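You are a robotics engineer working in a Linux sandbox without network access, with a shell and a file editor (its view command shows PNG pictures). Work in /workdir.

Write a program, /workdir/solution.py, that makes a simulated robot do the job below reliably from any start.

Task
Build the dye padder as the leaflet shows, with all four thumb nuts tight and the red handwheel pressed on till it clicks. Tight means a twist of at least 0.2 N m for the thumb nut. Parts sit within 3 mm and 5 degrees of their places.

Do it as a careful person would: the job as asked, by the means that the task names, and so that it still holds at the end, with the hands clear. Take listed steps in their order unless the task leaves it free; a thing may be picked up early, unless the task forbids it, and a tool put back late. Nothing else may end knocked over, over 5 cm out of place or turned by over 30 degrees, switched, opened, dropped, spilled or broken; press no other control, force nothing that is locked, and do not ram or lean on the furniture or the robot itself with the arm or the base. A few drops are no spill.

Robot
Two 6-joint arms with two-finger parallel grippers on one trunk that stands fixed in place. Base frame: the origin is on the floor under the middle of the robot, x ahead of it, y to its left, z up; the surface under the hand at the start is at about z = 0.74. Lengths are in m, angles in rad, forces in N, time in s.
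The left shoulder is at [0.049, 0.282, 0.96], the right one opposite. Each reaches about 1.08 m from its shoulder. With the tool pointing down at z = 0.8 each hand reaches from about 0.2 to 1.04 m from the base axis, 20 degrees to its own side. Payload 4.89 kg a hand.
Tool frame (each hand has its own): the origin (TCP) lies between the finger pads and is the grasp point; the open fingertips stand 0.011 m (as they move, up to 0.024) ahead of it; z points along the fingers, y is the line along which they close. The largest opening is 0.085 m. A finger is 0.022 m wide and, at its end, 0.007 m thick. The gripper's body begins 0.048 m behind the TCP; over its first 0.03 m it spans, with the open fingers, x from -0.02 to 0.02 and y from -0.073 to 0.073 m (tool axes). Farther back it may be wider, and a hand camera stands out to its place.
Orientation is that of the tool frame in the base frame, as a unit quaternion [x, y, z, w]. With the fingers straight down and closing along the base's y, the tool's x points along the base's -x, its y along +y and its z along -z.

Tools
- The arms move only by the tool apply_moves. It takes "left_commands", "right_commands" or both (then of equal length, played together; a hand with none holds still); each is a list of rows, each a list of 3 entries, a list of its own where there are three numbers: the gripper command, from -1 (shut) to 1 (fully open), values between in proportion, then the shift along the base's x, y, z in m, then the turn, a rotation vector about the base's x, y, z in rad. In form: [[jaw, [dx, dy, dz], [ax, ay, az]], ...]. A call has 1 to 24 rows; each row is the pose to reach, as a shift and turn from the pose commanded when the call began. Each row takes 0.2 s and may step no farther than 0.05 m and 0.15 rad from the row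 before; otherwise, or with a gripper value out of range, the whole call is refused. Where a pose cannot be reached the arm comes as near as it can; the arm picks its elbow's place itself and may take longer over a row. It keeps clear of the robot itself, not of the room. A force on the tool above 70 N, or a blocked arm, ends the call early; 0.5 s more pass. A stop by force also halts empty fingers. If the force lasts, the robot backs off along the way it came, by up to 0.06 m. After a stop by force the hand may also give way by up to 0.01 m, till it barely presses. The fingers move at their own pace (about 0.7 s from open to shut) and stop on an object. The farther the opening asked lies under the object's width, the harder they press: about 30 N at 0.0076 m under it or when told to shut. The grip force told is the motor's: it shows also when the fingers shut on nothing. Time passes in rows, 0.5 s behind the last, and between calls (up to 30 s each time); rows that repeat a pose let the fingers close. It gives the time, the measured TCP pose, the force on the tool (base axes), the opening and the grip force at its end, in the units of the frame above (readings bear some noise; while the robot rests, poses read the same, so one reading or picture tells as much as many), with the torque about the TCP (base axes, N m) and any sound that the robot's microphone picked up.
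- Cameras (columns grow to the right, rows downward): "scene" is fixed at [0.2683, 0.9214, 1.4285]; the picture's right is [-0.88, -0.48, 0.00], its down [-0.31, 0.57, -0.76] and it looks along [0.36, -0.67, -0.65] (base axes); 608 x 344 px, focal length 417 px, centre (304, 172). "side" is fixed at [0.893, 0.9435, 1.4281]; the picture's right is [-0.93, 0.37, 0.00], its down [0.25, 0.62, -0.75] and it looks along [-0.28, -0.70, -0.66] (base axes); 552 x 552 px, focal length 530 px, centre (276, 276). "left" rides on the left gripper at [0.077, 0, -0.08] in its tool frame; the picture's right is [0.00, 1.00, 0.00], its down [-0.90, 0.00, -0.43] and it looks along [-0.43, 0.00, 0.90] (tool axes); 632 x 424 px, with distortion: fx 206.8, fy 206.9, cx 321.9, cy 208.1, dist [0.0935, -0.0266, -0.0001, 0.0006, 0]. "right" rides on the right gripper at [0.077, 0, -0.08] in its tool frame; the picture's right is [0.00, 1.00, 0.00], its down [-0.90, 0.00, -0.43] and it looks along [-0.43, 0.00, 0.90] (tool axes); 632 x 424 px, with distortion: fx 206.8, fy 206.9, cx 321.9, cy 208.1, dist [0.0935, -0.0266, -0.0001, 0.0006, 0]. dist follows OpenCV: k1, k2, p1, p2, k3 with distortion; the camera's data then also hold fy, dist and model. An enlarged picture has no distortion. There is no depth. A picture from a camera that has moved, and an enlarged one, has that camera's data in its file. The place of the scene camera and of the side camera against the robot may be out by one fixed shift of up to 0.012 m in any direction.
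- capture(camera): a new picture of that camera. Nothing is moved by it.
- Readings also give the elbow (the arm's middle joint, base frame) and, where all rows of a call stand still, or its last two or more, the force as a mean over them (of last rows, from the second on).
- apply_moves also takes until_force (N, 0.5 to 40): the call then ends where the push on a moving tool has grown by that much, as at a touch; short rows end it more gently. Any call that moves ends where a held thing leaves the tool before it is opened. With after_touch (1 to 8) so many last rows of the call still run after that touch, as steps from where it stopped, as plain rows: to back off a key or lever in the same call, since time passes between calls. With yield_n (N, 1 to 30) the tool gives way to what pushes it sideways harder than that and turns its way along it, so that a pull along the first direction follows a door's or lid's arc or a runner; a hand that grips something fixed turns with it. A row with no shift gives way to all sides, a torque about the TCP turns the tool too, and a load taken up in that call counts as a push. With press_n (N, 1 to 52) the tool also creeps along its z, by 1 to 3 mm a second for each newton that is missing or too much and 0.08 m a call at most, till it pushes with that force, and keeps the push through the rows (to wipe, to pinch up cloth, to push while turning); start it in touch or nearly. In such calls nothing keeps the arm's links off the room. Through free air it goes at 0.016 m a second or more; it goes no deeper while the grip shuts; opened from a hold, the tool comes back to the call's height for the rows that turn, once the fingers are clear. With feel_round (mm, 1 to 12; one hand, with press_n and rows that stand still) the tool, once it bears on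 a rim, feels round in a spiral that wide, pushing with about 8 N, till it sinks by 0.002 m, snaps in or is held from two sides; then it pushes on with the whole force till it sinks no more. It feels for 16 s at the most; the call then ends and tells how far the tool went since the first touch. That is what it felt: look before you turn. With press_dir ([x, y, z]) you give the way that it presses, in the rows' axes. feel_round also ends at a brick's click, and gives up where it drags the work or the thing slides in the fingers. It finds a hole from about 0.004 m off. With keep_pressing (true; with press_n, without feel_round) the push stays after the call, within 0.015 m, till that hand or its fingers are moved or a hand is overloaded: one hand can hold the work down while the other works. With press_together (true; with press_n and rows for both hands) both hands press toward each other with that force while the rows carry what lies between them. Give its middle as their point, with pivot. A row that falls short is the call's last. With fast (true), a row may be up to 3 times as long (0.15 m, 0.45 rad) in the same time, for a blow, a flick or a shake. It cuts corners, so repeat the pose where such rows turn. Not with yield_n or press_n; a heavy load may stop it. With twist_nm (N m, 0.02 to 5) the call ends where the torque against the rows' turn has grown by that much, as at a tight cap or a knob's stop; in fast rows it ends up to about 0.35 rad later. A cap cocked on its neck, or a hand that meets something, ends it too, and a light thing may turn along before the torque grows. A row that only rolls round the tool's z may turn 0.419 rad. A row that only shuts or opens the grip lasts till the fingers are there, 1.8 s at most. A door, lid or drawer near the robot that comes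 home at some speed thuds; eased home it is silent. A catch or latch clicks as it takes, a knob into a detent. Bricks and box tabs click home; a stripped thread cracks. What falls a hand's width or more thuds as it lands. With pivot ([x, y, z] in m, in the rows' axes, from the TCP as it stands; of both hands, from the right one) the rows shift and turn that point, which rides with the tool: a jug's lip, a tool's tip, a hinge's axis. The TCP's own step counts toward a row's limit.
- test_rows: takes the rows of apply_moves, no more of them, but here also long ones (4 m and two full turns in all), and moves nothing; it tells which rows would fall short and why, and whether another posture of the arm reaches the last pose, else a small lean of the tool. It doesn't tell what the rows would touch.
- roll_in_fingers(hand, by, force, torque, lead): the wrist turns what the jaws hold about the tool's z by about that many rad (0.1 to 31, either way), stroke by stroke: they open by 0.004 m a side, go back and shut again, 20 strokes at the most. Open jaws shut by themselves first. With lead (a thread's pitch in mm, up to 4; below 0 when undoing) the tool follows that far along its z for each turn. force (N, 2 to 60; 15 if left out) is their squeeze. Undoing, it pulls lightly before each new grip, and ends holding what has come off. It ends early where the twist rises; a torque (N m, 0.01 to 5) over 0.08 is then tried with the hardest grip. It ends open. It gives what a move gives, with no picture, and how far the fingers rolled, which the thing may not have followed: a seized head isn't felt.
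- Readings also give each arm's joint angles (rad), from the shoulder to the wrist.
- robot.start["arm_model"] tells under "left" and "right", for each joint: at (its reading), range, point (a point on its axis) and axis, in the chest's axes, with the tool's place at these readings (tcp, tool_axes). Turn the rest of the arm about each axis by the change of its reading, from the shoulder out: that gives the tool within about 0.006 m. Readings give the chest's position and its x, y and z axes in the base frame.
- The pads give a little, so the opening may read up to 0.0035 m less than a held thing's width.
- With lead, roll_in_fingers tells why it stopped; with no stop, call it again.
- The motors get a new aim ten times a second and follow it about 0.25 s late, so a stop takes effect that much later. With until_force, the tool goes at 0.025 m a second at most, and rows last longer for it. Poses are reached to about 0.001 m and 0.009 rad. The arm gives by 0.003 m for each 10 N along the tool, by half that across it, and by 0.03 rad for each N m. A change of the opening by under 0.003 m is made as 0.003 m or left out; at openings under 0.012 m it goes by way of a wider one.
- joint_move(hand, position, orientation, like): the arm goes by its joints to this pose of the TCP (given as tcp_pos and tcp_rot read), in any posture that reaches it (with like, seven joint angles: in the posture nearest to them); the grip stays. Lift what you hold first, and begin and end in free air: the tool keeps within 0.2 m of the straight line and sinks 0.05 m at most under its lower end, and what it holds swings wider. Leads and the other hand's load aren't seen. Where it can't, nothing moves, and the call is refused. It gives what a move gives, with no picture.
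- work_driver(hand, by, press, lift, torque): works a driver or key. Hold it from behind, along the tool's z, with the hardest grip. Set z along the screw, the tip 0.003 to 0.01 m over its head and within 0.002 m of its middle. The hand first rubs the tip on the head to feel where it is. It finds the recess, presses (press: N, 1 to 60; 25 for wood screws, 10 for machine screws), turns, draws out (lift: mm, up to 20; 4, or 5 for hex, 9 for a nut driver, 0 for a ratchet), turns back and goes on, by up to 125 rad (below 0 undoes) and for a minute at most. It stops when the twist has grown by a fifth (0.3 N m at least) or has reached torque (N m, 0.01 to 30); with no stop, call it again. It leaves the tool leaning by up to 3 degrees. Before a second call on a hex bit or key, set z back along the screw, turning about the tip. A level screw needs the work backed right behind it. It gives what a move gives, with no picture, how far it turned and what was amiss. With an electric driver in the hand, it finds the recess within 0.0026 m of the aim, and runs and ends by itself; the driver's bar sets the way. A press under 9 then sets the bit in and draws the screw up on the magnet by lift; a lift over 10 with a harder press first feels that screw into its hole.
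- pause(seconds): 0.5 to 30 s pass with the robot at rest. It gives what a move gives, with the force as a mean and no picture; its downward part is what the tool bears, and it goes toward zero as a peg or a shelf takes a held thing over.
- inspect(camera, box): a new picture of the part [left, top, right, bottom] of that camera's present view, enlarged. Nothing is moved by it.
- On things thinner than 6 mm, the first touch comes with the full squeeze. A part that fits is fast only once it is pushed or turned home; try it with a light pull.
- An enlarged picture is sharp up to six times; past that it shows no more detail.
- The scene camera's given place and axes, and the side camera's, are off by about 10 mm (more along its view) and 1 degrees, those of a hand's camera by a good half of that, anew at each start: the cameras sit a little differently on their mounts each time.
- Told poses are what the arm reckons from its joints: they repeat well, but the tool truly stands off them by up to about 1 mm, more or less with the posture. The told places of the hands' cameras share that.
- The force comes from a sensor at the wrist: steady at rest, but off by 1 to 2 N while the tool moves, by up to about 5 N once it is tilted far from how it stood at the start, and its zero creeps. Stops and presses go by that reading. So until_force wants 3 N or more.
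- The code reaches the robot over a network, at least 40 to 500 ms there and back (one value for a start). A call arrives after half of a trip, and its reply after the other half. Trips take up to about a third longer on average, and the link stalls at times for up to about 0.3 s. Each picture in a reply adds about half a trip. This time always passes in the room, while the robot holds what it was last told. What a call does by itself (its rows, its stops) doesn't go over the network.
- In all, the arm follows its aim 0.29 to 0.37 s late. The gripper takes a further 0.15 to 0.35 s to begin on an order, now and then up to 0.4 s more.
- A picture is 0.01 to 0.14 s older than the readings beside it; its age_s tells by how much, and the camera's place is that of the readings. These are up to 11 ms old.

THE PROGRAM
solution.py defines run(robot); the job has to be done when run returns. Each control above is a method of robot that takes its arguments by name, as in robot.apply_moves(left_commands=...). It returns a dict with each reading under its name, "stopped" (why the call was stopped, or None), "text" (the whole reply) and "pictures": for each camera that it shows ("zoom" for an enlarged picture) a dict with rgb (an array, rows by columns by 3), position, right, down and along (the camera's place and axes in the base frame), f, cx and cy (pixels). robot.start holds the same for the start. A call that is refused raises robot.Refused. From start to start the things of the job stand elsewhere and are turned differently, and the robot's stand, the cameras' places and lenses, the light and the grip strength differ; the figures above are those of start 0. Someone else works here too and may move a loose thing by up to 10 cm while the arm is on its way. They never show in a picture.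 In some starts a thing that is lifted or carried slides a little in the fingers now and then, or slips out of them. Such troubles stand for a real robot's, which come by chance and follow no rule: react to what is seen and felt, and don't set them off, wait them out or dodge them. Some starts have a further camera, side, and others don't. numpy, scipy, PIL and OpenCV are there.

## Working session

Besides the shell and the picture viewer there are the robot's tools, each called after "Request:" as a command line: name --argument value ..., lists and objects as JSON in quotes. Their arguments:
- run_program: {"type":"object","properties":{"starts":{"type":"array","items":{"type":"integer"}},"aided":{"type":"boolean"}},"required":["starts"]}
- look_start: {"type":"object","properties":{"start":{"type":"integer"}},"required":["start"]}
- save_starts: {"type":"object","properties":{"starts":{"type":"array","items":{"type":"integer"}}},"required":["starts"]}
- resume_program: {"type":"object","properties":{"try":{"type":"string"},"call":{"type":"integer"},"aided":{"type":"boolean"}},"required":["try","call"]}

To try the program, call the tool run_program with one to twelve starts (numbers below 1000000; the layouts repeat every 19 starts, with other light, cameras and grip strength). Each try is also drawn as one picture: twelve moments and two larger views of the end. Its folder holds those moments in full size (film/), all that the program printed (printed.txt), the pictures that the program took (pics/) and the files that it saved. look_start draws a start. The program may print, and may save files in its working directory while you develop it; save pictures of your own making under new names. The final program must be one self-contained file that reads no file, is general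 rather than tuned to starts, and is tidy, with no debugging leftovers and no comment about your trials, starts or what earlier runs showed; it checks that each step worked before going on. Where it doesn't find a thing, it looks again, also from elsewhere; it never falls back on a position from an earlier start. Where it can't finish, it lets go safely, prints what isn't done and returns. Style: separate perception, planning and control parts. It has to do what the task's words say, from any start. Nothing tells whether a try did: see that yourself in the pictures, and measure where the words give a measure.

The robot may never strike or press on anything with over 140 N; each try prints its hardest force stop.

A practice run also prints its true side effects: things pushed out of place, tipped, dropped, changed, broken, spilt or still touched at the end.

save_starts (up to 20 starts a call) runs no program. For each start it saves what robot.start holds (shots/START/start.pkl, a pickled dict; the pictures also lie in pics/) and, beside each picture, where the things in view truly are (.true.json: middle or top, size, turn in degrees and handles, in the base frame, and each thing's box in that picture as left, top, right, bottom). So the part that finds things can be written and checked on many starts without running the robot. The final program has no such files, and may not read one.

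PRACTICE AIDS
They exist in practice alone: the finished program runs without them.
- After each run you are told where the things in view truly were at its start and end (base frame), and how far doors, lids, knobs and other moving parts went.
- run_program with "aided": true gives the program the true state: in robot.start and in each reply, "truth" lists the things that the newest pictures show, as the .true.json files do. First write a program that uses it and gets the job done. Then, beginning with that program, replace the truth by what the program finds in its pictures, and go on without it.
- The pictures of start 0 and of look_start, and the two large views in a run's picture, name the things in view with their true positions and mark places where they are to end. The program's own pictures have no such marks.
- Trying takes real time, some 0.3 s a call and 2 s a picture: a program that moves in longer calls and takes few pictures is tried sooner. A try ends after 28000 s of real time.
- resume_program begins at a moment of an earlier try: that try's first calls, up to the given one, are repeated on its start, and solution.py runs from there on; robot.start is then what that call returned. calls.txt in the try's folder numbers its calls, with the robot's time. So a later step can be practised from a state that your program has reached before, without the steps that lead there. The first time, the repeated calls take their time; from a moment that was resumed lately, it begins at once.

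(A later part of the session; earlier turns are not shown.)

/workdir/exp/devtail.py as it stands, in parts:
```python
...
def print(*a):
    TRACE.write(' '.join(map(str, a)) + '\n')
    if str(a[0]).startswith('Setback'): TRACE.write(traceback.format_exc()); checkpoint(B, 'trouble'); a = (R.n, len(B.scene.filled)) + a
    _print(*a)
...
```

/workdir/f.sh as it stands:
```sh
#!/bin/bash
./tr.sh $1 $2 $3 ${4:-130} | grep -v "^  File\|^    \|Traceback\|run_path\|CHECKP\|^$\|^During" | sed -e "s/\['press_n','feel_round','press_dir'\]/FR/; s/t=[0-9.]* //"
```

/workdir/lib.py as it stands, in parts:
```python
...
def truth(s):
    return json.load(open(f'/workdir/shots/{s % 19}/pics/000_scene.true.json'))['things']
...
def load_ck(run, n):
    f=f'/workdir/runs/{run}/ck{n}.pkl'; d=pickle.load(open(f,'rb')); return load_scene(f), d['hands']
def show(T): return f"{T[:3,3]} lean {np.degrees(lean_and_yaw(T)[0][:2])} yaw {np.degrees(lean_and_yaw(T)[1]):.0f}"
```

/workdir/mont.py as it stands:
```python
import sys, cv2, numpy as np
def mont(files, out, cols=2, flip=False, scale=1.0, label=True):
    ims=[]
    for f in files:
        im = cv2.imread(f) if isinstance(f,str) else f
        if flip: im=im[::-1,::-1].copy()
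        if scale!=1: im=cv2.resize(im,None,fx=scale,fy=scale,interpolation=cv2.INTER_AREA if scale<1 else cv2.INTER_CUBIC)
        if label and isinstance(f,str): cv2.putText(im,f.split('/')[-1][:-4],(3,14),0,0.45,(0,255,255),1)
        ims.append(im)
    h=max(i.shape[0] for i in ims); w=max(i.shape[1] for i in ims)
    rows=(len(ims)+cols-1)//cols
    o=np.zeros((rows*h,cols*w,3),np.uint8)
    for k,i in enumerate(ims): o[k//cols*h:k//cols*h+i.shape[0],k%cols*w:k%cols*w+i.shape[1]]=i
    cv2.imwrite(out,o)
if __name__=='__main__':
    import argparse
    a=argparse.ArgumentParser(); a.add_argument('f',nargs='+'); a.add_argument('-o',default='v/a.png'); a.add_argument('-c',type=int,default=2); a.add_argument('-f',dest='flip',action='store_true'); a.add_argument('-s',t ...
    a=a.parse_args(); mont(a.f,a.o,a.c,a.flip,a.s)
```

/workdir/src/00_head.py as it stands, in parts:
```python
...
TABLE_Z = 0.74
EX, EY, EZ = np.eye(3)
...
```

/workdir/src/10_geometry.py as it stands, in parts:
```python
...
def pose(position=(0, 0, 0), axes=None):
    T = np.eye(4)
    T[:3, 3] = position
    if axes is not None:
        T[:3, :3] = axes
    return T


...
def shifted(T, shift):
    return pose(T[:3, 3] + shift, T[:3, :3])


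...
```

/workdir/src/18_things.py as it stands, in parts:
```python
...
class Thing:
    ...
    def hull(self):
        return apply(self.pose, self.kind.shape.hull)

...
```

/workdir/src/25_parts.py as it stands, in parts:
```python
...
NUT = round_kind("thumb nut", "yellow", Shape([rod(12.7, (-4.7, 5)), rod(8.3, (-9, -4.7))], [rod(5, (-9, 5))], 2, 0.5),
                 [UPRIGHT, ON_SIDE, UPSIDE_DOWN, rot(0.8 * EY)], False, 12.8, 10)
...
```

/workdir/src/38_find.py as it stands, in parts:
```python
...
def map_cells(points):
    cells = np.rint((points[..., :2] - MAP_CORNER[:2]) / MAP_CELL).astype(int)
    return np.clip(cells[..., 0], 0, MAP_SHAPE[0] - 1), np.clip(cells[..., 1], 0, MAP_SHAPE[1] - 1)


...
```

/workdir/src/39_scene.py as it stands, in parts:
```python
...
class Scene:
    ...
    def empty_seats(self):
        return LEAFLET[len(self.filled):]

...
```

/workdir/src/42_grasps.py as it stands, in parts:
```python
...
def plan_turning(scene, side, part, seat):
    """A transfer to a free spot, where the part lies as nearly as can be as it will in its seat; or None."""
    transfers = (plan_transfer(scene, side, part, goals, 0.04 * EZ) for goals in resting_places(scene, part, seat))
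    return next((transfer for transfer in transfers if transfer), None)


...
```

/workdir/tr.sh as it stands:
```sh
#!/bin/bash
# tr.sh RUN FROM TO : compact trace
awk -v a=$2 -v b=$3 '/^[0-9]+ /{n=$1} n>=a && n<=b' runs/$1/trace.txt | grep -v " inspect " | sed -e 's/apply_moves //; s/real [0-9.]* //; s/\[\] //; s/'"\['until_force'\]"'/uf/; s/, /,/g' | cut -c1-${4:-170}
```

```bash
cd /workdir && cat > t51.py <<'E'
from lib import *
for run,n in (('022_start194',988),('022_start207',None),('022_start201',None)):
    cks=sorted(int(f.split('ck')[-1][:-4]) for f in glob.glob(f'runs/{run}/ck*.pkl')); n=n or cks[-2]
    sc,h=load_ck(run,n); seat=sc.empty_seats()[0]
    for part in sc.loose:
        if part.kind is NUT:
            print(run,n,part.position,part.pose[:3,2],part.hull()[:,2].min(), sc.ground[map_cells(part.position)])
            part.pose=shifted(part.pose,(TABLE_Z-part.hull()[:,2].min())*EZ)
            for side in (1,-1):
                t=plan_turning(sc,side,part,seat)
                print(side, t and (show(t.pick), show(t.goal@t.grasp.tool), t.goal[:3,2]))
E
python t51.py
```

```text
022_start194 988 [ 0.49 -0.13  0.74] [ 0.02 -0.03 -1.  ] 0.7387241191193662 0.74
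1 None
-1 None
022_start207 1159 [ 0.49 -0.15  0.74] [-0.04 -0.02 -1.  ] 0.7389123706086261 0.74
1 None
-1 None
022_start201 1395 [ 0.49 -0.03  0.74] [ 0.01 -0.02 -1.  ] 0.7387611567197129 0.74
1 None
-1 None
```

```bash
cd /workdir && ./f.sh 022_start194 705 905 125 | grep -v "refit_base" | grep -v "^[0-9]* \(left\|right\) [34] " | cut -c1-140 | sed -e 's/ M\[[^]]*\]//' | head -130
```

```text
FOUND base 0.53 (522 104 740); handwheel 0.83 (741 -123 766); thumb nut 0.81 (643 71 751); thumb nut 0.75 (804 19 757); thumb
706 right 8 F[0.5,-1.8,1.6] w0.0851 g0.0 p[0.6638,0.1596,0.8181]  
708 right 7 F[0.6,-1.4,1.3] w0.0851 g0.1 p[0.6484,0.0732,0.8166]  
  refind thumb nut 0.86 seen 1.00 moved [ 0.5 -0.1 -0.2  3.4 38.9  5. ]
  refind thumb nut 0.45 seen 1.00 moved [  -0.6    0.4   -0.1   74.3 -361.6  -66.2]
  refind thumb nut 0.86 seen 1.00 moved [-0.  -0.  -0.  -0.5 -0.7 -0.6]
712 right 1 F[0.1,-1.8,1.1] w0.0336 g0.1 p[0.7298,0.0451,0.8182]  
713 right 23 F[0.8,-1.7,1.4] w0.0336 g0.0 p[0.6254,0.0708,0.8123]  
714 right 14 uf F[0.5,-1.9,2.0] w0.0336 g0.1 p[0.6371,0.0706,0.7742]  
715 right 1 F[0.2,-1.7,2.0] w0.0253 g35.7 p[0.637,0.0706,0.7742]  
716 right 2 F[0.4,-1.6,1.7] w0.0253 g35.6 p[0.6371,0.0706,0.7742]  
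717 right 6 F[0.6,-1.6,0.8] w0.0253 g35.3 p[0.6373,0.0706,0.8139]  
718 right 24 F[0.2,-2.0,1.1] w0.0253 g35.6 p[0.5294,-0.1158,0.9043]  
719 right 15 F[0.3,-2.2,2.0] w0.0253 g35.1 p[0.4753,-0.2096,0.8088]  
  held thumb nut 0.87 seen 0.80 moved [ 2.1 -1.  -1.3  0.2 -8.5  0.1]
721 right 2 F[0.3,-2.4,1.6] w0.0253 g36.3 p[0.4734,-0.2084,0.81]  
722 right 9 uf F[0.2,-2.1,1.7] w0.0253 g36.0 p[0.4736,-0.2087,0.7767]  
723 right 6 uf F[0.5,-2.2,2.7] w0.0253 g35.9 p[0.4733,-0.2087,0.7694]  TOUCH
724 right 1 F[0.2,-2.1,2.0] w0.0333 g0.1 p[0.4733,-0.2087,0.7694]  
726 right 1 F[0.2,-2.0,1.4] w0.0851 g0.0 p[0.4731,-0.2082,0.8098]  
727 right 10 F[0.0,-1.7,1.2] w0.0851 g0.0 p[0.5348,-0.1397,0.8148]  
  refind thumb nut 0.86 seen 1.00 moved [-1.1  0.3 -0.5 -7.7 12.   0.1]
  refind thumb nut 0.85 seen 1.00 moved [ 0.  -0.  -0.   2.4  7.9 -0.1]
733 right 1 F[0.2,-1.7,1.2] w0.0333 g0.2 p[0.5565,-0.2699,0.8146]  
735 right 14 uf F[0.3,-1.8,1.4] w0.0333 g0.0 p[0.4838,-0.2152,0.7681]  
736 right 1 F[-0.1,-1.6,1.4] w0.0256 g35.8 p[0.4837,-0.2153,0.7682]  
737 right 2 F[-0.2,-1.5,1.6] w0.0256 g36.0 p[0.4837,-0.2152,0.7682]  
738 right 6 F[0.1,-2.0,0.0] w0.0256 g35.9 p[0.4834,-0.2152,0.8083]  
739 right 17 F[0.1,-1.7,0.5] w0.0256 g35.5 p[0.5298,0.189,0.9237]  
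  held thumb nut 0.81 seen 0.90 moved [  0.5   0.5  -2.    5.8 -10.2  -0.1]
742 right 2 F[-0.1,-1.7,1.0] w0.0256 g36.4 p[0.531,0.1885,0.9199]  
743 right 2 F[0.4,-1.5,0.7] w0.0256 g36.3 p[0.53,0.1882,0.9159]  
744 right 8 uf F[0.8,0.5,1.2] w0.0256 g35.9 p[0.5305,0.1892,0.9058]  
745 right 2 uf F[2.3,1.7,1.0] w0.0256 g35.5 p[0.5298,0.1893,0.9028]  
  held thumb nut 0.81 seen 0.90 moved [-0.3  1.   0.5  7.7 -8.1 -0. ]
SLIDE True
747 right 20 ['twist_nm'] F[-1.2,1.1,-0.1] w0.0253 g35.9 p[0.5309,0.1911,0.9017]  
748 right 1 F[0.0,-1.2,0.9] w0.0333 g0.0 p[0.5315,0.1902,0.9018]  
749 right 2 F[0.1,-1.5,0.9] w0.0333 g0.0 p[0.5299,0.1908,0.9018]  
750 roll_in_fingers right 0 ['hand','by','torque','lead'] F[0.4,-1.5,1.2] w0.0384 g0.1 p[0.5308,0.
751 roll_in_fingers right 0 ['hand','by','torque','lead'] F[0.2,-1.8,1.8] w0.0384 g0.1 p[0.5307,0.
752 roll_in_fingers right 0 ['hand','by','torque','lead'] F[-0.2,-1.2,1.3] w0.0384 g0.2 p[0.5309,0
753 right 1 F[-0.2,-1.1,1.1] w0.0464 g0.1 p[0.5309,0.19,0.8951]  
754 right 2 F[0.1,-1.3,1.3] w0.0464 g0.0 p[0.5307,0.19,0.9149]  
755 right 20 F[-0.1,-1.2,1.2] w0.0464 g0.1 p[0.3188,-0.6195,1.0809]  
756 left 12 F[-0.5,0.0,-0.1] w0.0847 g0.0 p[0.6049,0.2421,0.94]  
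SEATED 14 thumb nut 0.77 seen 1.00 [-0.5 -1.6  0.5] 1.7 mm 1.5 deg
762 left 8 F[-0.4,0.1,0.3] w0.0847 g0.1 p[0.8586,0.0704,0.8393]  
  refind thumb nut 0.86 seen 1.00 moved [  0.1  -0.7   0.5  48.  -23.1  -1. ]
  refind thumb nut 0.86 seen 1.00 moved [ 0.  -0.  -0.  -2.6  1.5  0. ]
768 left 1 F[-0.1,0.3,-0.1] w0.0336 g0.2 p[0.8154,-0.055,0.839]  
769 left 5 F[-0.1,-0.4,-0.4] w0.0336 g0.1 p[0.8048,0.0189,0.816]  
770 left 14 uf F[-0.4,-0.1,0.0] w0.0336 g0.1 p[0.8042,0.0181,0.776]  
771 left 1 F[-0.3,0.0,-0.3] w0.026 g35.9 p[0.8042,0.0182,0.776]  
772 left 2 F[-0.4,0.0,-0.1] w0.026 g36.1 p[0.8042,0.0182,0.776]  
773 left 6 F[-0.4,0.0,-1.0] w0.026 g35.2 p[0.8045,0.0182,0.8156]  
774 left 13 F[-0.4,-0.1,-0.7] w0.026 g35.7 p[0.5868,0.1777,0.9231]  
  held thumb nut 0.82 seen 0.89 moved [-0.1 -0.2 -0.   0.9  0.7  0. ]
777 left 2 F[0.0,0.0,-0.5] w0.026 g35.7 p[0.5851,0.1777,0.9176]  
778 left 2 F[-0.4,-0.2,-0.5] w0.026 g35.3 p[0.5848,0.1787,0.9138]  
779 left 8 uf F[-0.2,-1.0,-0.6] w0.026 g35.8 p[0.585,0.178,0.9024]  
780 left 2 uf F[-0.2,-0.4,0.0] w0.026 g36.1 p[0.5848,0.1778,0.9018]  TOUCH
  held thumb nut 0.82 seen 0.90 moved [-0.1 -0.3 -0.1  0.9  3.5  0. ]
SLIDE True
782 left 20 ['twist_nm'] F[2.6,1.2,-0.6] w0.026 g36.2 p[0.5851,0.1777,0.9013]  
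783 left 1 F[-0.5,-0.3,-0.3] w0.0336 g0.0 p[0.5844,0.1772,0.9012]  
784 left 2 F[-0.8,0.0,-0.5] w0.0336 g0.1 p[0.5844,0.1772,0.9011]  
785 roll_in_fingers left 0 ['hand','by','torque','lead'] F[-0.5,0.1,-0.4] w0.0388 g0.0 p[0.5845,0.
786 roll_in_fingers left 0 ['hand','by','torque','lead'] F[-0.2,-0.2,-0.4] w0.0384 g0.1 p[0.5847,
787 roll_in_fingers left 0 ['hand','by','torque','lead'] F[-0.5,-0.3,-0.4] w0.0384 g0.0 p[0.5849,
788 left 1 F[-0.7,-0.1,-0.3] w0.0464 g0.0 p[0.5849,0.1778,0.8978]  
790 left 1 F[0.1,0.2,-0.6] w0.0851 g0.2 p[0.5852,0.178,0.9177]  
791 left 5 F[-0.3,0.1,-0.7] w0.0851 g0.0 p[0.6593,0.2298,0.9398]  
SEATED 15 thumb nut 0.78 seen 1.00 [-0.5  1.   0.7] 1.4 mm 1.5 deg
797 left 7 F[-0.5,0.1,-0.2] w0.0851 g0.1 p[0.5873,-0.089,0.8118]  
  refind thumb nut 0.76 seen 1.00 moved [ 0.2 -0.9  1.6 11.2 11.6 -0. ]
  refind thumb nut 0.79 seen 1.00 moved [ 0.  -0.  -0.  -3.1 -1.1  0. ]
803 left 1 F[0.0,0.3,-0.5] w0.034 g0.2 p[0.5044,-0.1917,0.8119]  
805 left 14 uf F[-0.6,-0.2,-0.1] w0.034 g0.0 p[0.4989,-0.1022,0.768]  
806 left 1 F[-0.7,-0.2,-0.3] w0.0256 g35.5 p[0.4988,-0.1022,0.768]  
807 left 2 F[-0.5,0.0,-0.2] w0.0256 g35.7 p[0.4988,-0.1022,0.768]  
808 left 6 F[-0.1,0.0,-1.3] w0.0256 g35.7 p[0.4983,-0.102,0.8077]  
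809 left 10 F[-0.4,0.2,-1.0] w0.0256 g35.8 p[0.4876,-0.1339,0.8071]  
  held thumb nut 0.83 seen 0.93 moved [-0.4 -0.  -1.5 -9.8  8.4  0. ]
811 left 2 F[-0.3,0.1,-1.0] w0.0256 g36.1 p[0.4876,-0.134,0.8088]  
812 left 9 uf F[-0.3,-0.2,-0.5] w0.0256 g36.4 p[0.4877,-0.1341,0.7747]  
813 left 6 uf F[-0.3,-0.1,0.4] w0.0256 g36.3 p[0.4874,-0.1341,0.7681]  TOUCH
814 left 1 F[-0.4,0.0,-0.1] w0.0333 g0.0 p[0.4874,-0.1341,0.7681]  
816 left 24 F[0.1,0.2,-0.3] w0.0333 g0.1 p[0.3385,0.5365,1.0793]  
817 left 5 F[-0.4,-0.3,-0.4] w0.0333 g0.0 p[0.3199,0.6205,1.0795]  
818 right 1 F[-0.2,-1.1,1.7] w0.0851 g0.1 p[0.3191,-0.6197,1.0808]  
819 right 16 F[-0.1,-1.2,2.3] w0.0851 g0.0 p[0.4802,-0.0441,0.8145]  
  refind thumb nut 0.80 seen 1.00 moved [  0.3   1.3  -1.1 -21.5  20.1   0.1]
  refind thumb nut 0.82 seen 1.00 moved [-0.   0.   0.   2.   2.5 -0.1]
825 right 6 F[-0.3,-1.1,1.8] w0.0851 g0.0 p[0.6736,0.0257,0.819]  
  refind thumb nut 0.79 seen 1.00 moved [ 0.8  0.2 -0.3 -1.4 20.6 17.2]
  refind thumb nut 0.54 seen 1.00 moved [  0.4   0.1   0.1   0.9 -23.6  14.5]
  refind thumb nut 0.79 seen 1.00 moved [-0.   0.1 -0.  -0.   0.4  3.3]
831 right 1 F[-0.8,-1.1,1.9] w0.0336 g0.1 p[0.7202,-0.0981,0.8189]  
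832 right 12 F[-0.5,-1.7,2.6] w0.0336 g0.0 p[0.6074,-0.0598,0.8055]  
833 right 14 uf F[-0.3,-1.6,2.9] w0.0336 g0.0 p[0.6274,-0.0583,0.7705]  
834 right 1 F[-0.7,-1.2,3.0] w0.0253 g35.6 p[0.6274,-0.0582,0.7705]  
835 right 2 F[-0.6,-1.3,3.3] w0.0253 g35.7 p[0.6274,-0.0582,0.7705]  
836 right 6 F[-0.4,-1.5,2.0] w0.0253 g35.8 p[0.6272,-0.0582,0.8104]  
837 right 8 F[0.1,-1.2,1.4] w0.0253 g36.5 p[0.4895,-0.2469,0.8127]  
  held thumb nut 0.79 seen 0.84 moved [ -0.7   0.   -0.8  -0.9 -21.8  -1. ]
839 right 2 F[-0.6,-0.9,1.5] w0.0253 g35.8 p[0.4901,-0.2475,0.8131]  
840 right 9 uf F[-0.2,-1.3,1.5] w0.0253 g35.7 p[0.4905,-0.2472,0.7792]  
841 right 6 uf F[-0.6,-1.2,1.8] w0.0253 g35.9 p[0.4901,-0.2478,0.7714]  
842 right 1 F[-0.6,-1.4,1.6] w0.0333 g0.1 p[0.4902,-0.2478,0.7714]  
844 right 1 F[-0.5,-1.4,1.3] w0.0851 g0.0 p[0.4903,-0.2476,0.8112]  
  refind thumb nut 0.84 seen 1.00 moved [ -0.5  -0.3  -1.8   2.4 -20.5   2.3]
  refind thumb nut 0.44 seen 1.00 moved [  -0.8    0.    -2.5   16.5 -401.9  -16.3]
  refind thumb nut 0.84 seen 1.00 moved [ 0.  -0.  -0.  -1.   0.  -1.1]
851 right 1 F[-0.4,-1.3,1.7] w0.0333 g0.0 p[0.5529,-0.308,0.8195]  
853 right 14 uf F[-0.5,-1.1,1.7] w0.0333 g0.1 p[0.4824,-0.2473,0.7735]  
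854 right 1 F[-0.4,-1.3,1.8] w0.0253 g36.0 p[0.4823,-0.2472,0.7735]  
855 right 2 F[-0.3,-1.2,1.7] w0.0253 g35.7 p[0.4824,-0.2473,0.7735]  
856 right 6 F[-0.3,-1.0,1.2] w0.0253 g36.2 p[0.483,-0.2472,0.8139]  
857 right 13 F[-0.3,-1.1,1.6] w0.0253 g35.8 p[0.4836,-0.2478,0.8131]  
  held thumb nut 0.85 seen 0.85 moved [  -0.8    1.3   -2.5 -135.7   -1.8   -1.8]
860 right 9 uf F[-0.2,-1.1,1.2] w0.0253 g35.7 p[0.485,-0.2517,0.7818]  
861 right 6 uf F[0.2,-1.3,1.6] w0.0253 g36.0 p[0.4851,-0.2515,0.7737]  
862 right 1 F[0.4,-1.2,1.9] w0.0333 g0.0 p[0.4851,-0.2515,0.7736]  
864 right 1 F[0.1,-1.3,1.3] w0.0847 g0.0 p[0.4853,-0.2516,0.814]  
865 right 14 F[-0.5,-1.4,1.7] w0.0847 g0.1 p[0.5414,-0.1767,0.8198]  
  refind thumb nut 0.24 seen 1.00 moved [  0.9   4.2  -3.1 318.8 134.8 138.7]
  refind thumb nut 0.21 seen 1.00 moved [   1.1    2.2    2.  -221.5  -11.8   17.6]
  refind thumb nut 0.85 seen 1.00 moved [ 0.  -0.   0.  -3.5  8.4  0.1]
871 right 1 F[-0.6,-1.0,1.5] w0.0333 g0.1 p[0.5523,-0.3073,0.8194]  
```

```bash
cd /workdir && python - <<'E'
from lib import *
for s in range(19):
    T=truth(s); print(s,[(t['name'][:5],round(t['centre'][2]*1000),t.get('tilt')) for t in T if t['name'] in('thumb nut','handwheel','red handwheel','spring buffer')])
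print(T[0])
E
```

```text
0 [('sprin', 758, 0), ('sprin', 758, 0), ('sprin', 758, 0), ('sprin', 758, 0), ('thumb', 755, 0)]
1 [('sprin', 749, 90), ('sprin', 758, 0), ('sprin', 758, 0), ('sprin', 758, 0), ('thumb', 755, 0)]
2 [('sprin', 758, 0), ('sprin', 758, 0), ('sprin', 749, 90), ('sprin', 758, 0), ('thumb', 755, 0)]
3 [('sprin', 758, 0), ('sprin', 758, 0), ('sprin', 758, 0), ('sprin', 758, 0), ('thumb', 750, 46)]
4 [('sprin', 758, 0), ('sprin', 750, 0), ('sprin', 758, 0), ('sprin', 758, 0), ('thumb', 755, 0)]
5 [('sprin', 758, 0), ('sprin', 758, 0), ('sprin', 749, 90), ('sprin', 749, 90), ('thumb', 755, 0)]
6 [('sprin', 749, 90), ('sprin', 749, 90), ('sprin', 758, 0), ('sprin', 758, 0), ('thumb', 755, 0)]
7 [('sprin', 749, 90), ('sprin', 749, 90), ('sprin', 758, 0), ('sprin', 749, 90), ('thumb', 755, 0)]
8 [('sprin', 758, 0), ('sprin', 758, 0), ('sprin', 758, 0), ('sprin', 758, 0), ('thumb', 755, 0)]
9 [('sprin', 749, 90), ('sprin', 758, 0), ('sprin', 758, 0), ('sprin', 758, 0), ('thumb', 755, 0)]
10 [('sprin', 758, 0), ('sprin', 749, 90), ('sprin', 758, 0), ('sprin', 758, 0), ('thumb', 748, 11)]
11 [('sprin', 750, 0), ('sprin', 749, 90), ('sprin', 758, 0), ('sprin', 758, 0), ('thumb', 750, 49)]
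12 [('sprin', 749, 90), ('sprin', 749, 90), ('sprin', 758, 0), ('sprin', 758, 0), ('thumb', 755, 0)]
13 [('sprin', 758, 0), ('sprin', 758, 0), ('sprin', 749, 90), ('sprin', 758, 0), ('thumb', 755, 0)]
14 [('sprin', 758, 0), ('sprin', 749, 90), ('sprin', 758, 0), ('sprin', 758, 0), ('thumb', 755, 0)]
15 [('sprin', 749, 90), ('sprin', 758, 0), ('sprin', 749, 90), ('sprin', 758, 0), ('thumb', 755, 0)]
16 [('sprin', 758, 0), ('sprin', 758, 0), ('sprin', 758, 0), ('sprin', 758, 0), ('thumb', 755, 0)]
17 [('sprin', 758, 0), ('sprin', 758, 0), ('sprin', 758, 0), ('sprin', 749, 90), ('thumb', 750, 46)]
18 [('sprin', 750, 0), ('sprin', 750, 0), ('sprin', 758, 0), ('sprin', 749, 90), ('thumb', 755, 0)]
{'name': 'padder base', 'centre': [0.615, 0.187, 0.81], 'size': [0.206, 0.155, 0.14], 'yaw': -147.0, 'tilt': 0, 'foot_top_z': [0.74, 0.88], 'box': [229, 135, 321, 218]}
```

```bash
cd /workdir && for a in "201 606 636" "201 720 730" "201 903 914" "193 763 773" "193 940 968" "207 576 586"; do set -- $a; echo "== $a"; ./f.sh 022_start$1 $2 $3 230 | grep -v "refit_base" | grep -v "^[0-9]* \(left\|right\) [34] " | sed -e 's/ M\[[^]]*\]//' | cut -c1-200; done
```

```text
== 201 606 636
  refind thumb nut 0.84 seen 1.00 moved [ 0.3 -0.7  0.2 -2.8 81.4 -3.2]
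  refind thumb nut 0.38 seen 1.00 moved [  -0.3   -1.     0.1    5.5 -395.    -3.6]
  refind thumb nut 0.84 seen 1.00 moved [-0.  -0.  -0.  -1.6 -1.  -1.9]
610 left 1 F[0.2,0.4,0.3] w0.0333 g0.1 p[0.6715,-0.0512,0.8188]  
611 left 11 F[-0.3,-0.3,-0.5] w0.0333 g0.1 p[0.6185,0.0338,0.8105]  
612 left 14 uf F[0.7,0.0,-0.1] w0.0333 g0.0 p[0.6318,0.0334,0.7727]  
613 left 1 F[0.2,0.1,0.3] w0.0253 g40.2 p[0.6317,0.0334,0.7727]  
614 left 2 F[0.5,-0.4,0.0] w0.0253 g40.2 p[0.6317,0.0334,0.7727]  
615 left 6 F[0.3,-0.4,-1.4] w0.0253 g40.3 p[0.6318,0.0336,0.8127]  
616 left 12 F[-0.2,1.2,0.1] w0.0253 g39.3 p[0.5007,-0.035,0.8077]  
  held thumb nut 0.80 seen 0.85 moved [-0.  -0.1  0.   0.  -0.1 -0. ]
618 left 2 F[0.1,1.4,0.0] w0.0253 g39.6 p[0.5008,-0.035,0.8078]  
619 left 9 uf F[-0.6,1.3,0.4] w0.0253 g39.9 p[0.5005,-0.0346,0.7728]  
620 left 6 uf F[-0.9,1.1,1.2] w0.0253 g39.5 p[0.5008,-0.0347,0.7687]  TOUCH
621 left 1 F[-0.6,0.7,0.4] w0.0333 g0.0 p[0.5008,-0.0347,0.7687]  
623 left 1 F[-0.3,0.8,0.0] w0.0851 g0.0 p[0.5005,-0.0345,0.8088]  
624 left 6 F[-0.3,0.0,0.0] w0.0851 g0.0 p[0.581,-0.0085,0.8132]  
  refind thumb nut 0.82 seen 1.00 moved [-0.5  0.4  1.2 10.1  0.5  0. ]
  refind thumb nut 0.83 seen 1.00 moved [-0.  -0.   0.1 -4.6  5.4  0.1]
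630 left 1 F[0.4,0.5,0.2] w0.0336 g0.1 p[0.5059,-0.1189,0.8129]  
632 left 14 uf F[0.5,0.3,0.5] w0.0336 g0.0 p[0.4924,-0.0292,0.7685]  
633 left 1 F[0.5,0.8,0.4] w0.0253 g40.3 p[0.4924,-0.0291,0.7686]  
634 left 2 F[0.4,0.4,0.4] w0.0253 g39.7 p[0.4924,-0.0291,0.7686]  
635 left 6 F[0.2,0.6,0.3] w0.0 g32.6 p[0.4921,-0.0292,0.8082] {'stopped': 'stopped in row 6 (left hand): the held thing left the tool; the commanded pose is now the measured one','stopped in row 6 (le
Setback: the thumb nut slipped out of the fingers.
636 left 1 F[0.3,0.4,-0.1] w0.0851 g0.0 p[0.4921,-0.0292,0.8082]  
== 201 720 730
  refind thumb nut 0.85 seen 1.00 moved [ -0.5   0.4   0.5 -29.5   4.    3.2]
  refind thumb nut 0.45 seen 1.00 moved [  -0.5   -0.7    0.3  382.4 -108.    93.4]
  refind thumb nut 0.83 seen 1.00 moved [ 0.  -0.  -0.  -0.6  0.5  0.5]
723 right 1 F[0.0,0.4,0.5] w0.034 g0.0 p[0.8468,-0.2257,0.818]  
724 right 23 F[-1.0,0.6,2.1] w0.034 g0.0 p[0.7729,-0.201,0.8053]  
725 right 14 uf F[-0.5,-0.2,2.0] w0.034 g0.1 p[0.7731,-0.18,0.7716]  
726 right 1 F[-0.1,0.2,2.7] w0.0253 g39.6 p[0.7731,-0.18,0.7718]  
727 right 2 F[-0.3,0.5,2.6] w0.0253 g39.9 p[0.7731,-0.18,0.7718]  
728 right 6 F[-0.5,0.5,0.9] w0.0253 g39.6 p[0.7731,-0.181,0.8112]  
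729 right 24 F[0.0,0.5,1.5] w0.0 g32.3 p[0.7519,-0.1751,0.8416] {'stopped': 'stopped in row 4 (right hand): the held thing left the tool; the commanded pose is now the measured one','stopped in row 4 
Setback: the thumb nut slipped out of the fingers.
730 right 16 F[0.1,0.4,-0.2] w0.0 g32.1 p[0.3194,-0.6204,1.0806]  
== 201 903 914
903 left 9 F[0.4,-0.3,1.1] w0.0851 g0.0 p[0.5005,0.0023,0.8122]  
  refind thumb nut 0.77 seen 1.00 moved [ 0.   0.2 -0.1 11.6 18.7 -0. ]
  refind thumb nut 0.79 seen 1.00 moved [ 0.   0.  -0.  -5.6 -8.1 -0. ]
907 left 1 F[0.6,-0.1,0.8] w0.0336 g0.1 p[0.5172,-0.084,0.814]  
909 left 14 uf F[0.5,0.0,0.7] w0.0336 g0.0 p[0.4984,0.0048,0.767]  
910 left 1 F[0.9,0.2,1.8] w0.026 g39.6 p[0.4984,0.0048,0.7672]  
911 left 2 F[0.6,0.0,1.6] w0.026 g39.7 p[0.4984,0.0048,0.7672]  
912 left 6 F[0.1,0.4,0.0] w0.026 g39.8 p[0.4983,0.0047,0.8072]  
Setback: the thumb nut slipped out of the fingers.
914 left 1 F[0.9,0.5,0.6] w0.0851 g0.1 p[0.4936,-0.0234,0.8071]  
== 193 763 773
  refind thumb nut 0.88 seen 1.00 moved [ 0.  -0.   0.3  5.4 68.4 -0.9]
  refind thumb nut 0.88 seen 1.00 moved [-0.  -0.   0.1 -1.7  8.3 -0.2]
766 right 1 F[0.4,-1.2,-0.9] w0.0336 g0.0 p[0.7733,-0.2181,0.8218]  
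768 right 14 uf F[-0.4,-1.2,-0.4] w0.0336 g0.0 p[0.6999,-0.1641,0.776]  
769 right 1 F[-0.6,-1.3,-0.3] w0.0253 g30.6 p[0.6999,-0.1641,0.7759]  
770 right 2 F[-0.4,-1.1,0.0] w0.0253 g31.1 p[0.6999,-0.1641,0.7759]  
771 right 6 F[0.4,-1.7,-1.6] w0.0253 g31.0 p[0.6998,-0.1641,0.8161]  
772 right 14 F[0.4,-1.5,-0.9] w0.0 g25.0 p[0.4986,-0.1522,0.9237] {'stopped': 'stopped in row 9 (right hand): the held thing left the tool; the commanded pose is now the measured one','heard': 'thud',
Setback: the thumb nut slipped out of the fingers.
773 right 13 F[-0.1,-1.2,-0.7] w0.0 g24.7 p[0.32,-0.6195,1.0807]  
== 193 940 968
  refind thumb nut 0.85 seen 1.00 moved [  0.8   1.   -1.  -25.9  26.6 -29.4]
  refind thumb nut 0.39 seen 1.00 moved [  1.    1.8  -1.1 -82.5 -13.7  -8.2]
  refind thumb nut 0.86 seen 1.00 moved [ 0.   0.  -0.  -1.6  0.1 -0.1]
941 right 1 F[0.3,-0.8,-1.0] w0.0344 g0.1 p[0.7049,0.0592,0.8188]  
942 right 13 F[0.2,-1.5,-0.8] w0.0344 g0.0 p[0.6163,0.1156,0.8054]  
943 right 14 uf F[-0.4,-1.6,-0.6] w0.0344 g0.0 p[0.6176,0.0944,0.7713]  
944 right 1 F[-0.3,-1.6,-0.3] w0.0253 g31.1 p[0.6176,0.0944,0.7711]  
945 right 2 F[-0.4,-1.7,-0.3] w0.0253 g30.2 p[0.6176,0.0944,0.7711]  
946 right 6 F[-0.7,-1.5,-2.6] w0.0253 g30.6 p[0.6177,0.0944,0.8111]  
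947 right 12 F[1.4,-1.5,-1.7] w0.0253 g31.0 p[0.3843,0.1704,0.8108]  
  held thumb nut 0.89 seen 0.80 moved [  1.1   1.3  -0.7   5.5 -10.7  -0.1]
949 right 2 F[0.9,-1.0,-2.2] w0.0253 g30.5 p[0.3835,0.1689,0.8112]  
950 right 9 uf F[1.0,-0.9,-1.1] w0.0253 g30.9 p[0.3839,0.1692,0.7773]  
951 right 6 uf F[0.9,-0.7,-0.6] w0.0253 g30.9 p[0.3837,0.1695,0.7709]  TOUCH
952 right 1 F[1.2,-0.9,-0.7] w0.0333 g0.2 p[0.3837,0.1695,0.7709]  
954 right 24 F[1.3,-1.1,-0.6] w0.0333 g0.1 p[0.3227,-0.5751,1.081]  
956 left 12 F[-0.6,0.4,0.2] w0.0851 g0.1 p[0.4354,0.2521,0.8137]  
  refind thumb nut 0.87 seen 1.00 moved [-0.8 -1.5  1.1  3.1  9.3  0. ]
  refind thumb nut 0.88 seen 1.00 moved [-0.1 -0.   0.1 -1.6 -0.1  0. ]
962 left 1 F[-1.0,0.4,0.2] w0.0336 g0.0 p[0.4615,0.1225,0.8128]  
963 left 6 F[-0.5,0.0,-0.3] w0.0336 g0.1 p[0.3879,0.1739,0.8086]  
964 left 14 uf F[-0.2,0.0,0.4] w0.0336 g0.0 p[0.3872,0.1744,0.7683]  
965 left 1 F[-0.4,0.2,0.3] w0.0256 g31.2 p[0.3872,0.1744,0.7682]  
966 left 2 F[-0.6,0.6,0.5] w0.0256 g31.2 p[0.3872,0.1744,0.7682]  
967 left 6 F[-0.7,0.2,-0.3] w0.0 g25.1 p[0.3873,0.1743,0.8049] {'stopped': 'stopped in row 5 (left hand): the held thing left the tool; the commanded pose is now the measured one','stopped in row 5 (l
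Setback: the thumb nut slipped out of the fingers.
968 left 1 F[-0.3,0.1,-0.3] w0.0848 g0.1 p[0.3873,0.1743,0.805]  
== 207 576 586
  refind thumb nut 0.86 seen 1.00 moved [  0.5   0.9  -0.1 -11.1  29.8  -0.2]
  refind thumb nut 0.43 seen 1.00 moved [   0.2    0.8   -1.   132.2 -339.3  -13.5]
  refind thumb nut 0.86 seen 1.00 moved [ 0.  -0.  -0.   0.5  0.7  0.8]
580 right 1 F[0.3,0.0,-0.4] w0.034 g0.1 p[0.7161,-0.1381,0.8188]  
581 right 6 F[1.5,0.8,-1.6] w0.034 g0.2 p[0.6069,-0.1044,0.805]  
582 right 14 uf F[1.8,0.8,-1.8] w0.034 g0.1 p[0.6269,-0.097,0.7706]  
583 right 1 F[1.7,0.7,-1.5] w0.0252 g35.2 p[0.6269,-0.0971,0.7706]  
584 right 2 F[2.3,1.0,-1.3] w0.0252 g34.5 p[0.6269,-0.0971,0.7706]  
585 right 6 F[1.5,0.5,-1.6] w0.0 g27.9 p[0.6268,-0.097,0.8113] {'stopped': 'stopped in row 6 (right hand): the held thing left the tool; the commanded pose is now the measured one','stopped in row 6 (
Setback: the thumb nut slipped out of the fingers.
586 right 16 F[0.5,-0.1,-1.0] w0.0 g28.0 p[0.3191,-0.6198,1.0804]  
```

```bash
cd /workdir && ./f.sh 022_start205 742 760 400 | sed -e 's/ M\[[^]]*\]//' | cut -c1-330; grep -A14 "fell short" runs/022_start205/trace.txt | grep File | head -12; grep -h "FOUND\|Setback\|SEATED 1[4-8]" runs/022_start205/trace.txt | cut -c1-230 | tail -n +2; sed -n '755,759p' runs/022_start205/calls.txt | cut -c1-300
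```

```text
  refind thumb nut 0.86 seen 1.00 moved [  1.   -0.8   0.4 -79.6 -66.   -1.5]
  refind thumb nut 0.85 seen 1.00 moved [ 0.   0.  -0.   1.8 -7.5  0.1]
743 right 1 F[0.6,1.1,0.1] w0.0336 g0.0 p[0.65,-0.1703,0.8224]  
744 right 4 F[0.0,-0.2,0.8] w0.0336 g0.1 p[0.5709,-0.1259,0.8166]  
745 right 14 uf F[-0.1,0.6,0.2] w0.0336 g0.1 p[0.5716,-0.1254,0.7764]  
746 right 1 F[-0.4,0.8,0.4] w0.026 g31.5 p[0.5716,-0.1254,0.7765]  
747 right 2 F[-0.3,0.6,0.7] w0.026 g32.2 p[0.5716,-0.1255,0.7765]  
748 right 6 F[0.8,0.8,-0.1] w0.026 g31.6 p[0.5719,-0.1259,0.8167]  
749 right 19 F[0.5,0.2,0.2] w0.026 g31.9 p[0.3553,0.3232,0.9237]  
  held thumb nut 0.85 seen 0.89 moved [  0.8   0.4  -2.1 -18.4  27.1  -0.1]
  refit_base base 0.71 seen 0.35 moved [ 0.5  0.3 -0.  -0.1  0.   2.3]
752 right 2 F[-0.2,1.4,-0.5] w0.026 g31.8 p[0.3547,0.3219,0.9201]  
753 right 2 F[0.5,0.4,-0.1] w0.026 g31.9 p[0.3546,0.3232,0.9164]  
754 right 8 uf F[0.1,-0.5,0.3] w0.026 g31.7 p[0.3544,0.323,0.905]  
755 right 3 uf F[0.2,0.0,0.2] w0.0256 g32.0 p[0.354,0.3229,0.9023]  TOUCH
  held thumb nut 0.82 seen 0.89 moved [-0.5  0.2 -0.1 -0.4  0.1  0. ]
SLIDE True
757 right 19 ['twist_nm'] F[1.0,-5.5,1.0] w0.0256 g31.7 p[0.354,0.3232,0.9021] {'right hand out of reach,approached as far as the arm can': 'row 6 (row 6: the arm would meet the other arm; short by 0.0 m and 0.07 rad)'} 
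Setback: the right arm fell short.
758 right 20 F[0.6,0.4,0.8] w0.0 g26.0 p[0.3567,0.2923,0.9326] {'stopped': 'stopped in row 3 (right hand): the held thing left the tool; the commanded pose is now the measured one','stopped in row 3 (right hand)': 'the held thing left the tool; the commanded pose is now the measured one'} 
Setback: the thumb nut slipped out of the fingers.
759 right 22 F[0.8,0.6,0.6] w0.0 g25.9 p[0.3209,-0.6201,1.0804]  
760 left 6 F[0.2,-0.2,-0.3] w0.0852 g0.1 p[0.4465,0.7992,1.0595]  
  File "solution.py", line 1882, in build
  File "solution.py", line 1868, in work
  File "solution.py", line 1957, in g
  File "solution.py", line 1838, in mount
  File "solution.py", line 1803, in bring
  File "solution.py", line 1882, in build
  File "solution.py", line 1861, in work
  File "solution.py", line 1857, in empty_hands
  File "solution.py", line 1666, in set_down
Setback: the spring buffer is no longer where it was seen.
FOUND base 0.51 (422 269 740); thumb nut 0.85 (608 -63 757); thumb nut 0.83 (642 -167 756); handwheel 0.80 (489 -132 767); thumb nut 0.80 (570 -125 756); spring buffer 0.78 (478 21 749); spring buffer 0.67 (641 130 748); thumb nut
SEATED 14 thumb nut 0.82 seen 1.00 [-0.5  0.2  1.7] 1.8 mm 0.9 deg
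SEATED 15 thumb nut 0.81 seen 1.00 [-0.2 -0.   1.8] 1.9 mm 1.6 deg
Setback: the right arm fell short.
Setback: the thumb nut slipped out of the fingers.
FOUND base 0.53 (421 269 740); handwheel 0.80 (489 -132 767); thumb nut 0.67 (573 77 756)
SEATED 16 thumb nut 0.83 seen 1.00 [ 1.7 -0.1  8.7] 8.8 mm 1.0 deg
Setback: the thumb nut can't be gripped again.
FOUND base 0.52 (421 269 740); handwheel 0.80 (489 -132 767); thumb nut 0.63 (573 77 757)
SEATED 16 thumb nut 0.83 seen 1.00 [ 1.6 -0.2  8.2] 8.4 mm 0.9 deg
Setback: the thumb nut can't be gripped again.
FOUND base 0.54 (420 269 740); handwheel 0.79 (489 -132 767); thumb nut 0.65 (573 77 757)
SEATED 16 none
SEATED 16 thumb nut 0.83 seen 1.00 [ 1.5 -0.   8.7] 8.9 mm 0.9 deg
Setback: the thumb nut can't be gripped again.
755 1549.2 s apply_moves
756 1549.3 s inspect
757 1551.4 s apply_moves
758 1553.0 s apply_moves
759 1558.2 s apply_moves
```

```bash
cd /workdir && for r in 190 191 192 193 194 197 200 201 203 205 206 207; do echo "== $r"; awk '/^[0-9]+ /{n=$1} /^  held/{s=$0; gsub(/[\[\]]/," ",s); k=split(s,a," "); x=a[k-5];y=a[k-4];z=a[k-3]; r=sqrt(a[k]^2+a[k-1]^2+a[k-2]^2); if (x*x+y*y+z*z>9 || r>100) print n,$0}' runs/022_start$r/trace.txt; done
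```

```text
== 190
465   held spring buffer 0.87 seen 0.67 moved [ -0.3  -0.1   0.2  37.8 109.5  -0.4]
553   held spring buffer 0.81 seen 0.43 moved [-0.9 -0.3  6.3 -2.3 39.8 -0.1]
716   held handwheel 0.83 seen 0.97 moved [ -2.7  -0.3  -1.4   0.7 -12.5  -3.8]
== 191
151   held trough 0.87 seen 0.64 moved [ -0.   -1.8  -4.  -17.2   6.1   0.2]
161   held trough 0.87 seen 0.62 moved [ 0.4 -0.4  3.  30.4  3.8 -4.1]
349   held double block 0.91 seen 0.84 moved [-0.2  0.  -4.9  7.4 -3.6  2.1]
791   held thumb nut 0.87 seen 0.78 moved [ 0.3  0.3 -4.7 -2.2 18.6  0. ]
== 192
578   held spring buffer 0.83 seen 0.77 moved [ -0.7  -0.7  -3.    3.2 118.2   0.2]
591   held spring buffer 0.85 seen 0.82 moved [ 1.3  1.   3.4 -8.5  1.1 -0.1]
593   held spring buffer 0.85 seen 0.68 moved [ 0.6 -0.1  4.5  0.6  0.  -0. ]
== 193
663   held spring buffer 0.82 seen 0.73 moved [   1.1    0.1    1.8   43.2 -153.3    2.2]
721   held spring buffer 0.79 seen 0.71 moved [   0.7    0.1    1.8  111.1 -139.7    3.2]
== 194
170   held trough 0.87 seen 0.65 moved [-1.   1.2 -3.1 -0.6 13.6  1.6]
858   held thumb nut 0.85 seen 0.85 moved [  -0.8    1.3   -2.5 -135.7   -1.8   -1.8]
878   held thumb nut 0.86 seen 0.77 moved [  0.7   0.8  -3.6  10.6 -11.8   0. ]
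== 197
== 200
475   held cap block 0.79 seen 0.60 moved [ -1.6  -3.6   2.1 -34.9  15.5   0.4]
479   held cap block 0.78 seen 0.42 moved [  -0.    -0.3   -5.3 -130.7   58.8    1.4]
639   held spring buffer 0.79 seen 0.57 moved [  2.9   3.5  -0.6 -55.4  45.5   0. ]
642   held spring buffer 0.82 seen 0.55 moved [ -3.6  -4.8   1.3  46.9 -39.4   0.4]
649   held spring buffer 0.51 seen 0.59 moved [ -5.9  -7.1   8.   46.2 -39.5  -0.6]
== 201
209   held dip bar 0.78 seen 0.60 moved [  2.2  -2.2  -8.  -51.4 -92.8  16.3]
536   held spring buffer 0.88 seen 0.61 moved [   0.3   -0.1    2.4  -53.9 -120.6    1.3]
== 203
573   held spring buffer 0.72 seen 0.65 moved [  3.8   2.9   0.3 -17.4  20.1  -0.1]
781   held handwheel 0.64 seen 0.10 moved [-2.3 -1.6  3.3 -9.7 17.   1.2]
== 205
547   held spring buffer 0.78 seen 0.55 moved [  1.9   2.3   1.   42.2 -31.9  -0. ]
553   held spring buffer 0.10 seen 0.24 moved [-0.6 -0.8 10.   9.  -6.9  0. ]
612   held spring buffer 0.88 seen 0.67 moved [ -1.1  -0.1   1.8 -33.4 154.    0.8]
== 206
447   held spring buffer 0.86 seen 0.61 moved [  0.   -0.2   0.6 -86.4 135.9  -1.4]
476   held spring buffer 0.87 seen 0.68 moved [ -0.2   0.4   0.9 -92.6 136.7   1.8]
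== 207
472   held spring buffer 0.83 seen 0.82 moved [   1.1   -0.8    0.5 -104.1 -135.8    2.3]
680   held thumb nut 0.87 seen 0.91 moved [  1.7   2.3  -1.5   3.4 -15.2  -0.1]
```

```bash
cd /workdir && ./f.sh 022_start197 478 488 330 | sed -e 's/ M\[[^]]*\]//' | cut -c1-250; echo; ./f.sh 022_start200 627 665 200 | sed -e 's/ M\[[^]]*\]//' | cut -c1-170| grep -v refit_base
```

```text
478 right 3 F[-0.7,0.1,-0.8] w0.0853 g0.1 p[0.479,-0.1102,0.8128]  
480 right 3 F[-0.9,-0.9,-0.3] w0.0853 g0.0 p[0.5557,-0.1495,0.8144]  
  refind spring buffer 0.89 seen 1.00 moved [  0.2  -0.7  -0.3   2.5 -21.6  -2.3]
  refind spring buffer 0.89 seen 1.00 moved [ 0.  -0.   0.   0.1 -0.9  0.9]
482 right 1 F[-1.0,-0.8,-0.5] w0.0256 g0.1 p[0.5554,-0.1494,0.8142]  
483 right 13 F[-1.3,-0.4,-2.6] w0.0256 g0.0 p[0.4265,-0.1176,0.7953]  
484 right 14 uf F[-1.4,-0.6,-3.0] w0.0256 g0.0 p[0.4554,-0.1146,0.7677]  
485 right 1 F[-1.5,-0.7,-2.5] w0.0196 g0.1 p[0.4553,-0.1146,0.7678] {'stopped': 'stopped in row 1 (right hand): the held thing left the tool; the commanded pose is now the measured one','stopped in row 1 (right hand)': 'the held thing left the tool; 
Setback: the right arm was held up: stopped in row 1 (right hand): the held thing left the tool; the commanded pose is now the measured one.
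486 right 23 F[-0.8,-0.4,-1.2] w0.0172 g2.1 p[0.3204,-0.6192,1.0807]  
487 left 8 F[0.1,0.5,-1.4] w0.0853 g0.0 p[0.478,0.8399,1.0287]  

627 left 3 F[0.1,0.4,-0.3] w0.0853 g0.0 p[0.5895,0.0863,0.8113]  
629 left 3 F[-0.3,0.4,-0.6] w0.0853 g0.0 p[0.621,0.0053,0.8133]  
  refind spring buffer 0.92 seen 1.00 moved [ -0.8   0.5   1.5 -15.3 -11.2   1.4]
  refind spring buffer 0.92 seen 1.00 moved [ 0.  -0.   0.  -1.2 -0.8  0.6]
631 left 1 F[-0.2,0.0,-0.4] w0.026 g0.1 p[0.621,0.0055,0.8133]  
632 left 12 F[1.1,1.4,-0.4] w0.026 g0.3 p[0.6112,0.0532,0.7952]  
633 left 14 uf F[0.8,1.3,-0.6] w0.026 g0.1 p[0.5945,0.0756,0.7668]  
634 left 1 F[1.0,1.2,-0.5] w0.0168 g3.1 p[0.5945,0.0754,0.7667]  
635 left 2 F[0.8,1.3,-0.7] w0.0168 g2.9 p[0.5945,0.0754,0.7667]  
636 left 6 F[0.9,1.4,-1.0] w0.0168 g2.8 p[0.5944,0.0757,0.8072]  
637 left 24 F[0.7,1.0,-1.0] w0.0168 g3.0 p[0.3765,0.2015,0.9235]  
638 left 4 F[1.1,1.0,-1.2] w0.0168 g2.9 p[0.3657,0.2081,0.9231]  
  held spring buffer 0.79 seen 0.57 moved [  2.9   3.5  -0.6 -55.4  45.5   0. ]
641 left 2 F[1.0,1.4,-1.2] w0.0168 g2.4 p[0.3626,0.2047,0.9223]  
  held spring buffer 0.82 seen 0.55 moved [ -3.6  -4.8   1.3  46.9 -39.4   0.4]
643 left 2 F[0.9,0.9,-1.2] w0.0168 g3.4 p[0.3662,0.2108,0.9213]  
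  held spring buffer 0.84 seen 0.55 moved [-0.1  0.2 -0.5 -2.5 -2.9 -0.1]
645 left 2 F[0.5,1.0,-0.9] w0.0168 g3.5 p[0.3663,0.211,0.9163]  
646 left 2 F[1.1,1.3,-1.0] w0.0168 g3.2 p[0.3669,0.2099,0.9121]  
647 left 8 uf F[0.8,2.2,1.9] w0.0173 g4.3 p[0.3668,0.21,0.9017]  
648 left 6 uf F[0.8,1.2,-1.0] w0.0173 g4.0 p[0.3659,0.2102,0.8951]  TOUCH
  held spring buffer 0.51 seen 0.59 moved [ -5.9  -7.1   8.   46.2 -39.5  -0.6]
SLIDE True
650 left 1 F[0.9,1.3,-0.8] w0.0253 g0.1 p[0.3661,0.2102,0.8962]  
651 left 4 F[1.1,1.4,-1.4] w0.0253 g0.0 p[0.3666,0.2104,0.9377]  
652 left 1 F[1.1,1.7,-1.5] w0.0853 g0.0 p[0.3667,0.2104,0.9376]  
653 left 15 F[0.1,0.1,-0.9] w0.0853 g0.0 p[0.4512,0.2761,0.9208]  
655 left 3 F[-0.2,-0.2,-1.2] w0.0853 g0.0 p[0.3819,0.2217,0.9182]  
657 left 3 F[-0.4,-0.1,-0.4] w0.0853 g0.1 p[0.4254,0.1469,0.9198]  
SEATED 13 none
659 left 5 F[0.0,-0.1,-0.6] w0.0853 g0.1 p[0.4507,0.2822,0.9543]  
661 left 4 F[0.2,0.1,-0.7] w0.0853 g0.0 p[0.3752,0.2239,0.9514]  
663 left 4 F[-0.2,0.5,-0.6] w0.0853 g0.1 p[0.4233,0.1399,0.954]  
SEATED 13 none
Setback: the spring buffer does not sit in its place.
665 left 17 F[0.1,0.3,-0.6] w0.0853 g0.1 p[0.4776,0.8414,1.0293]  
```

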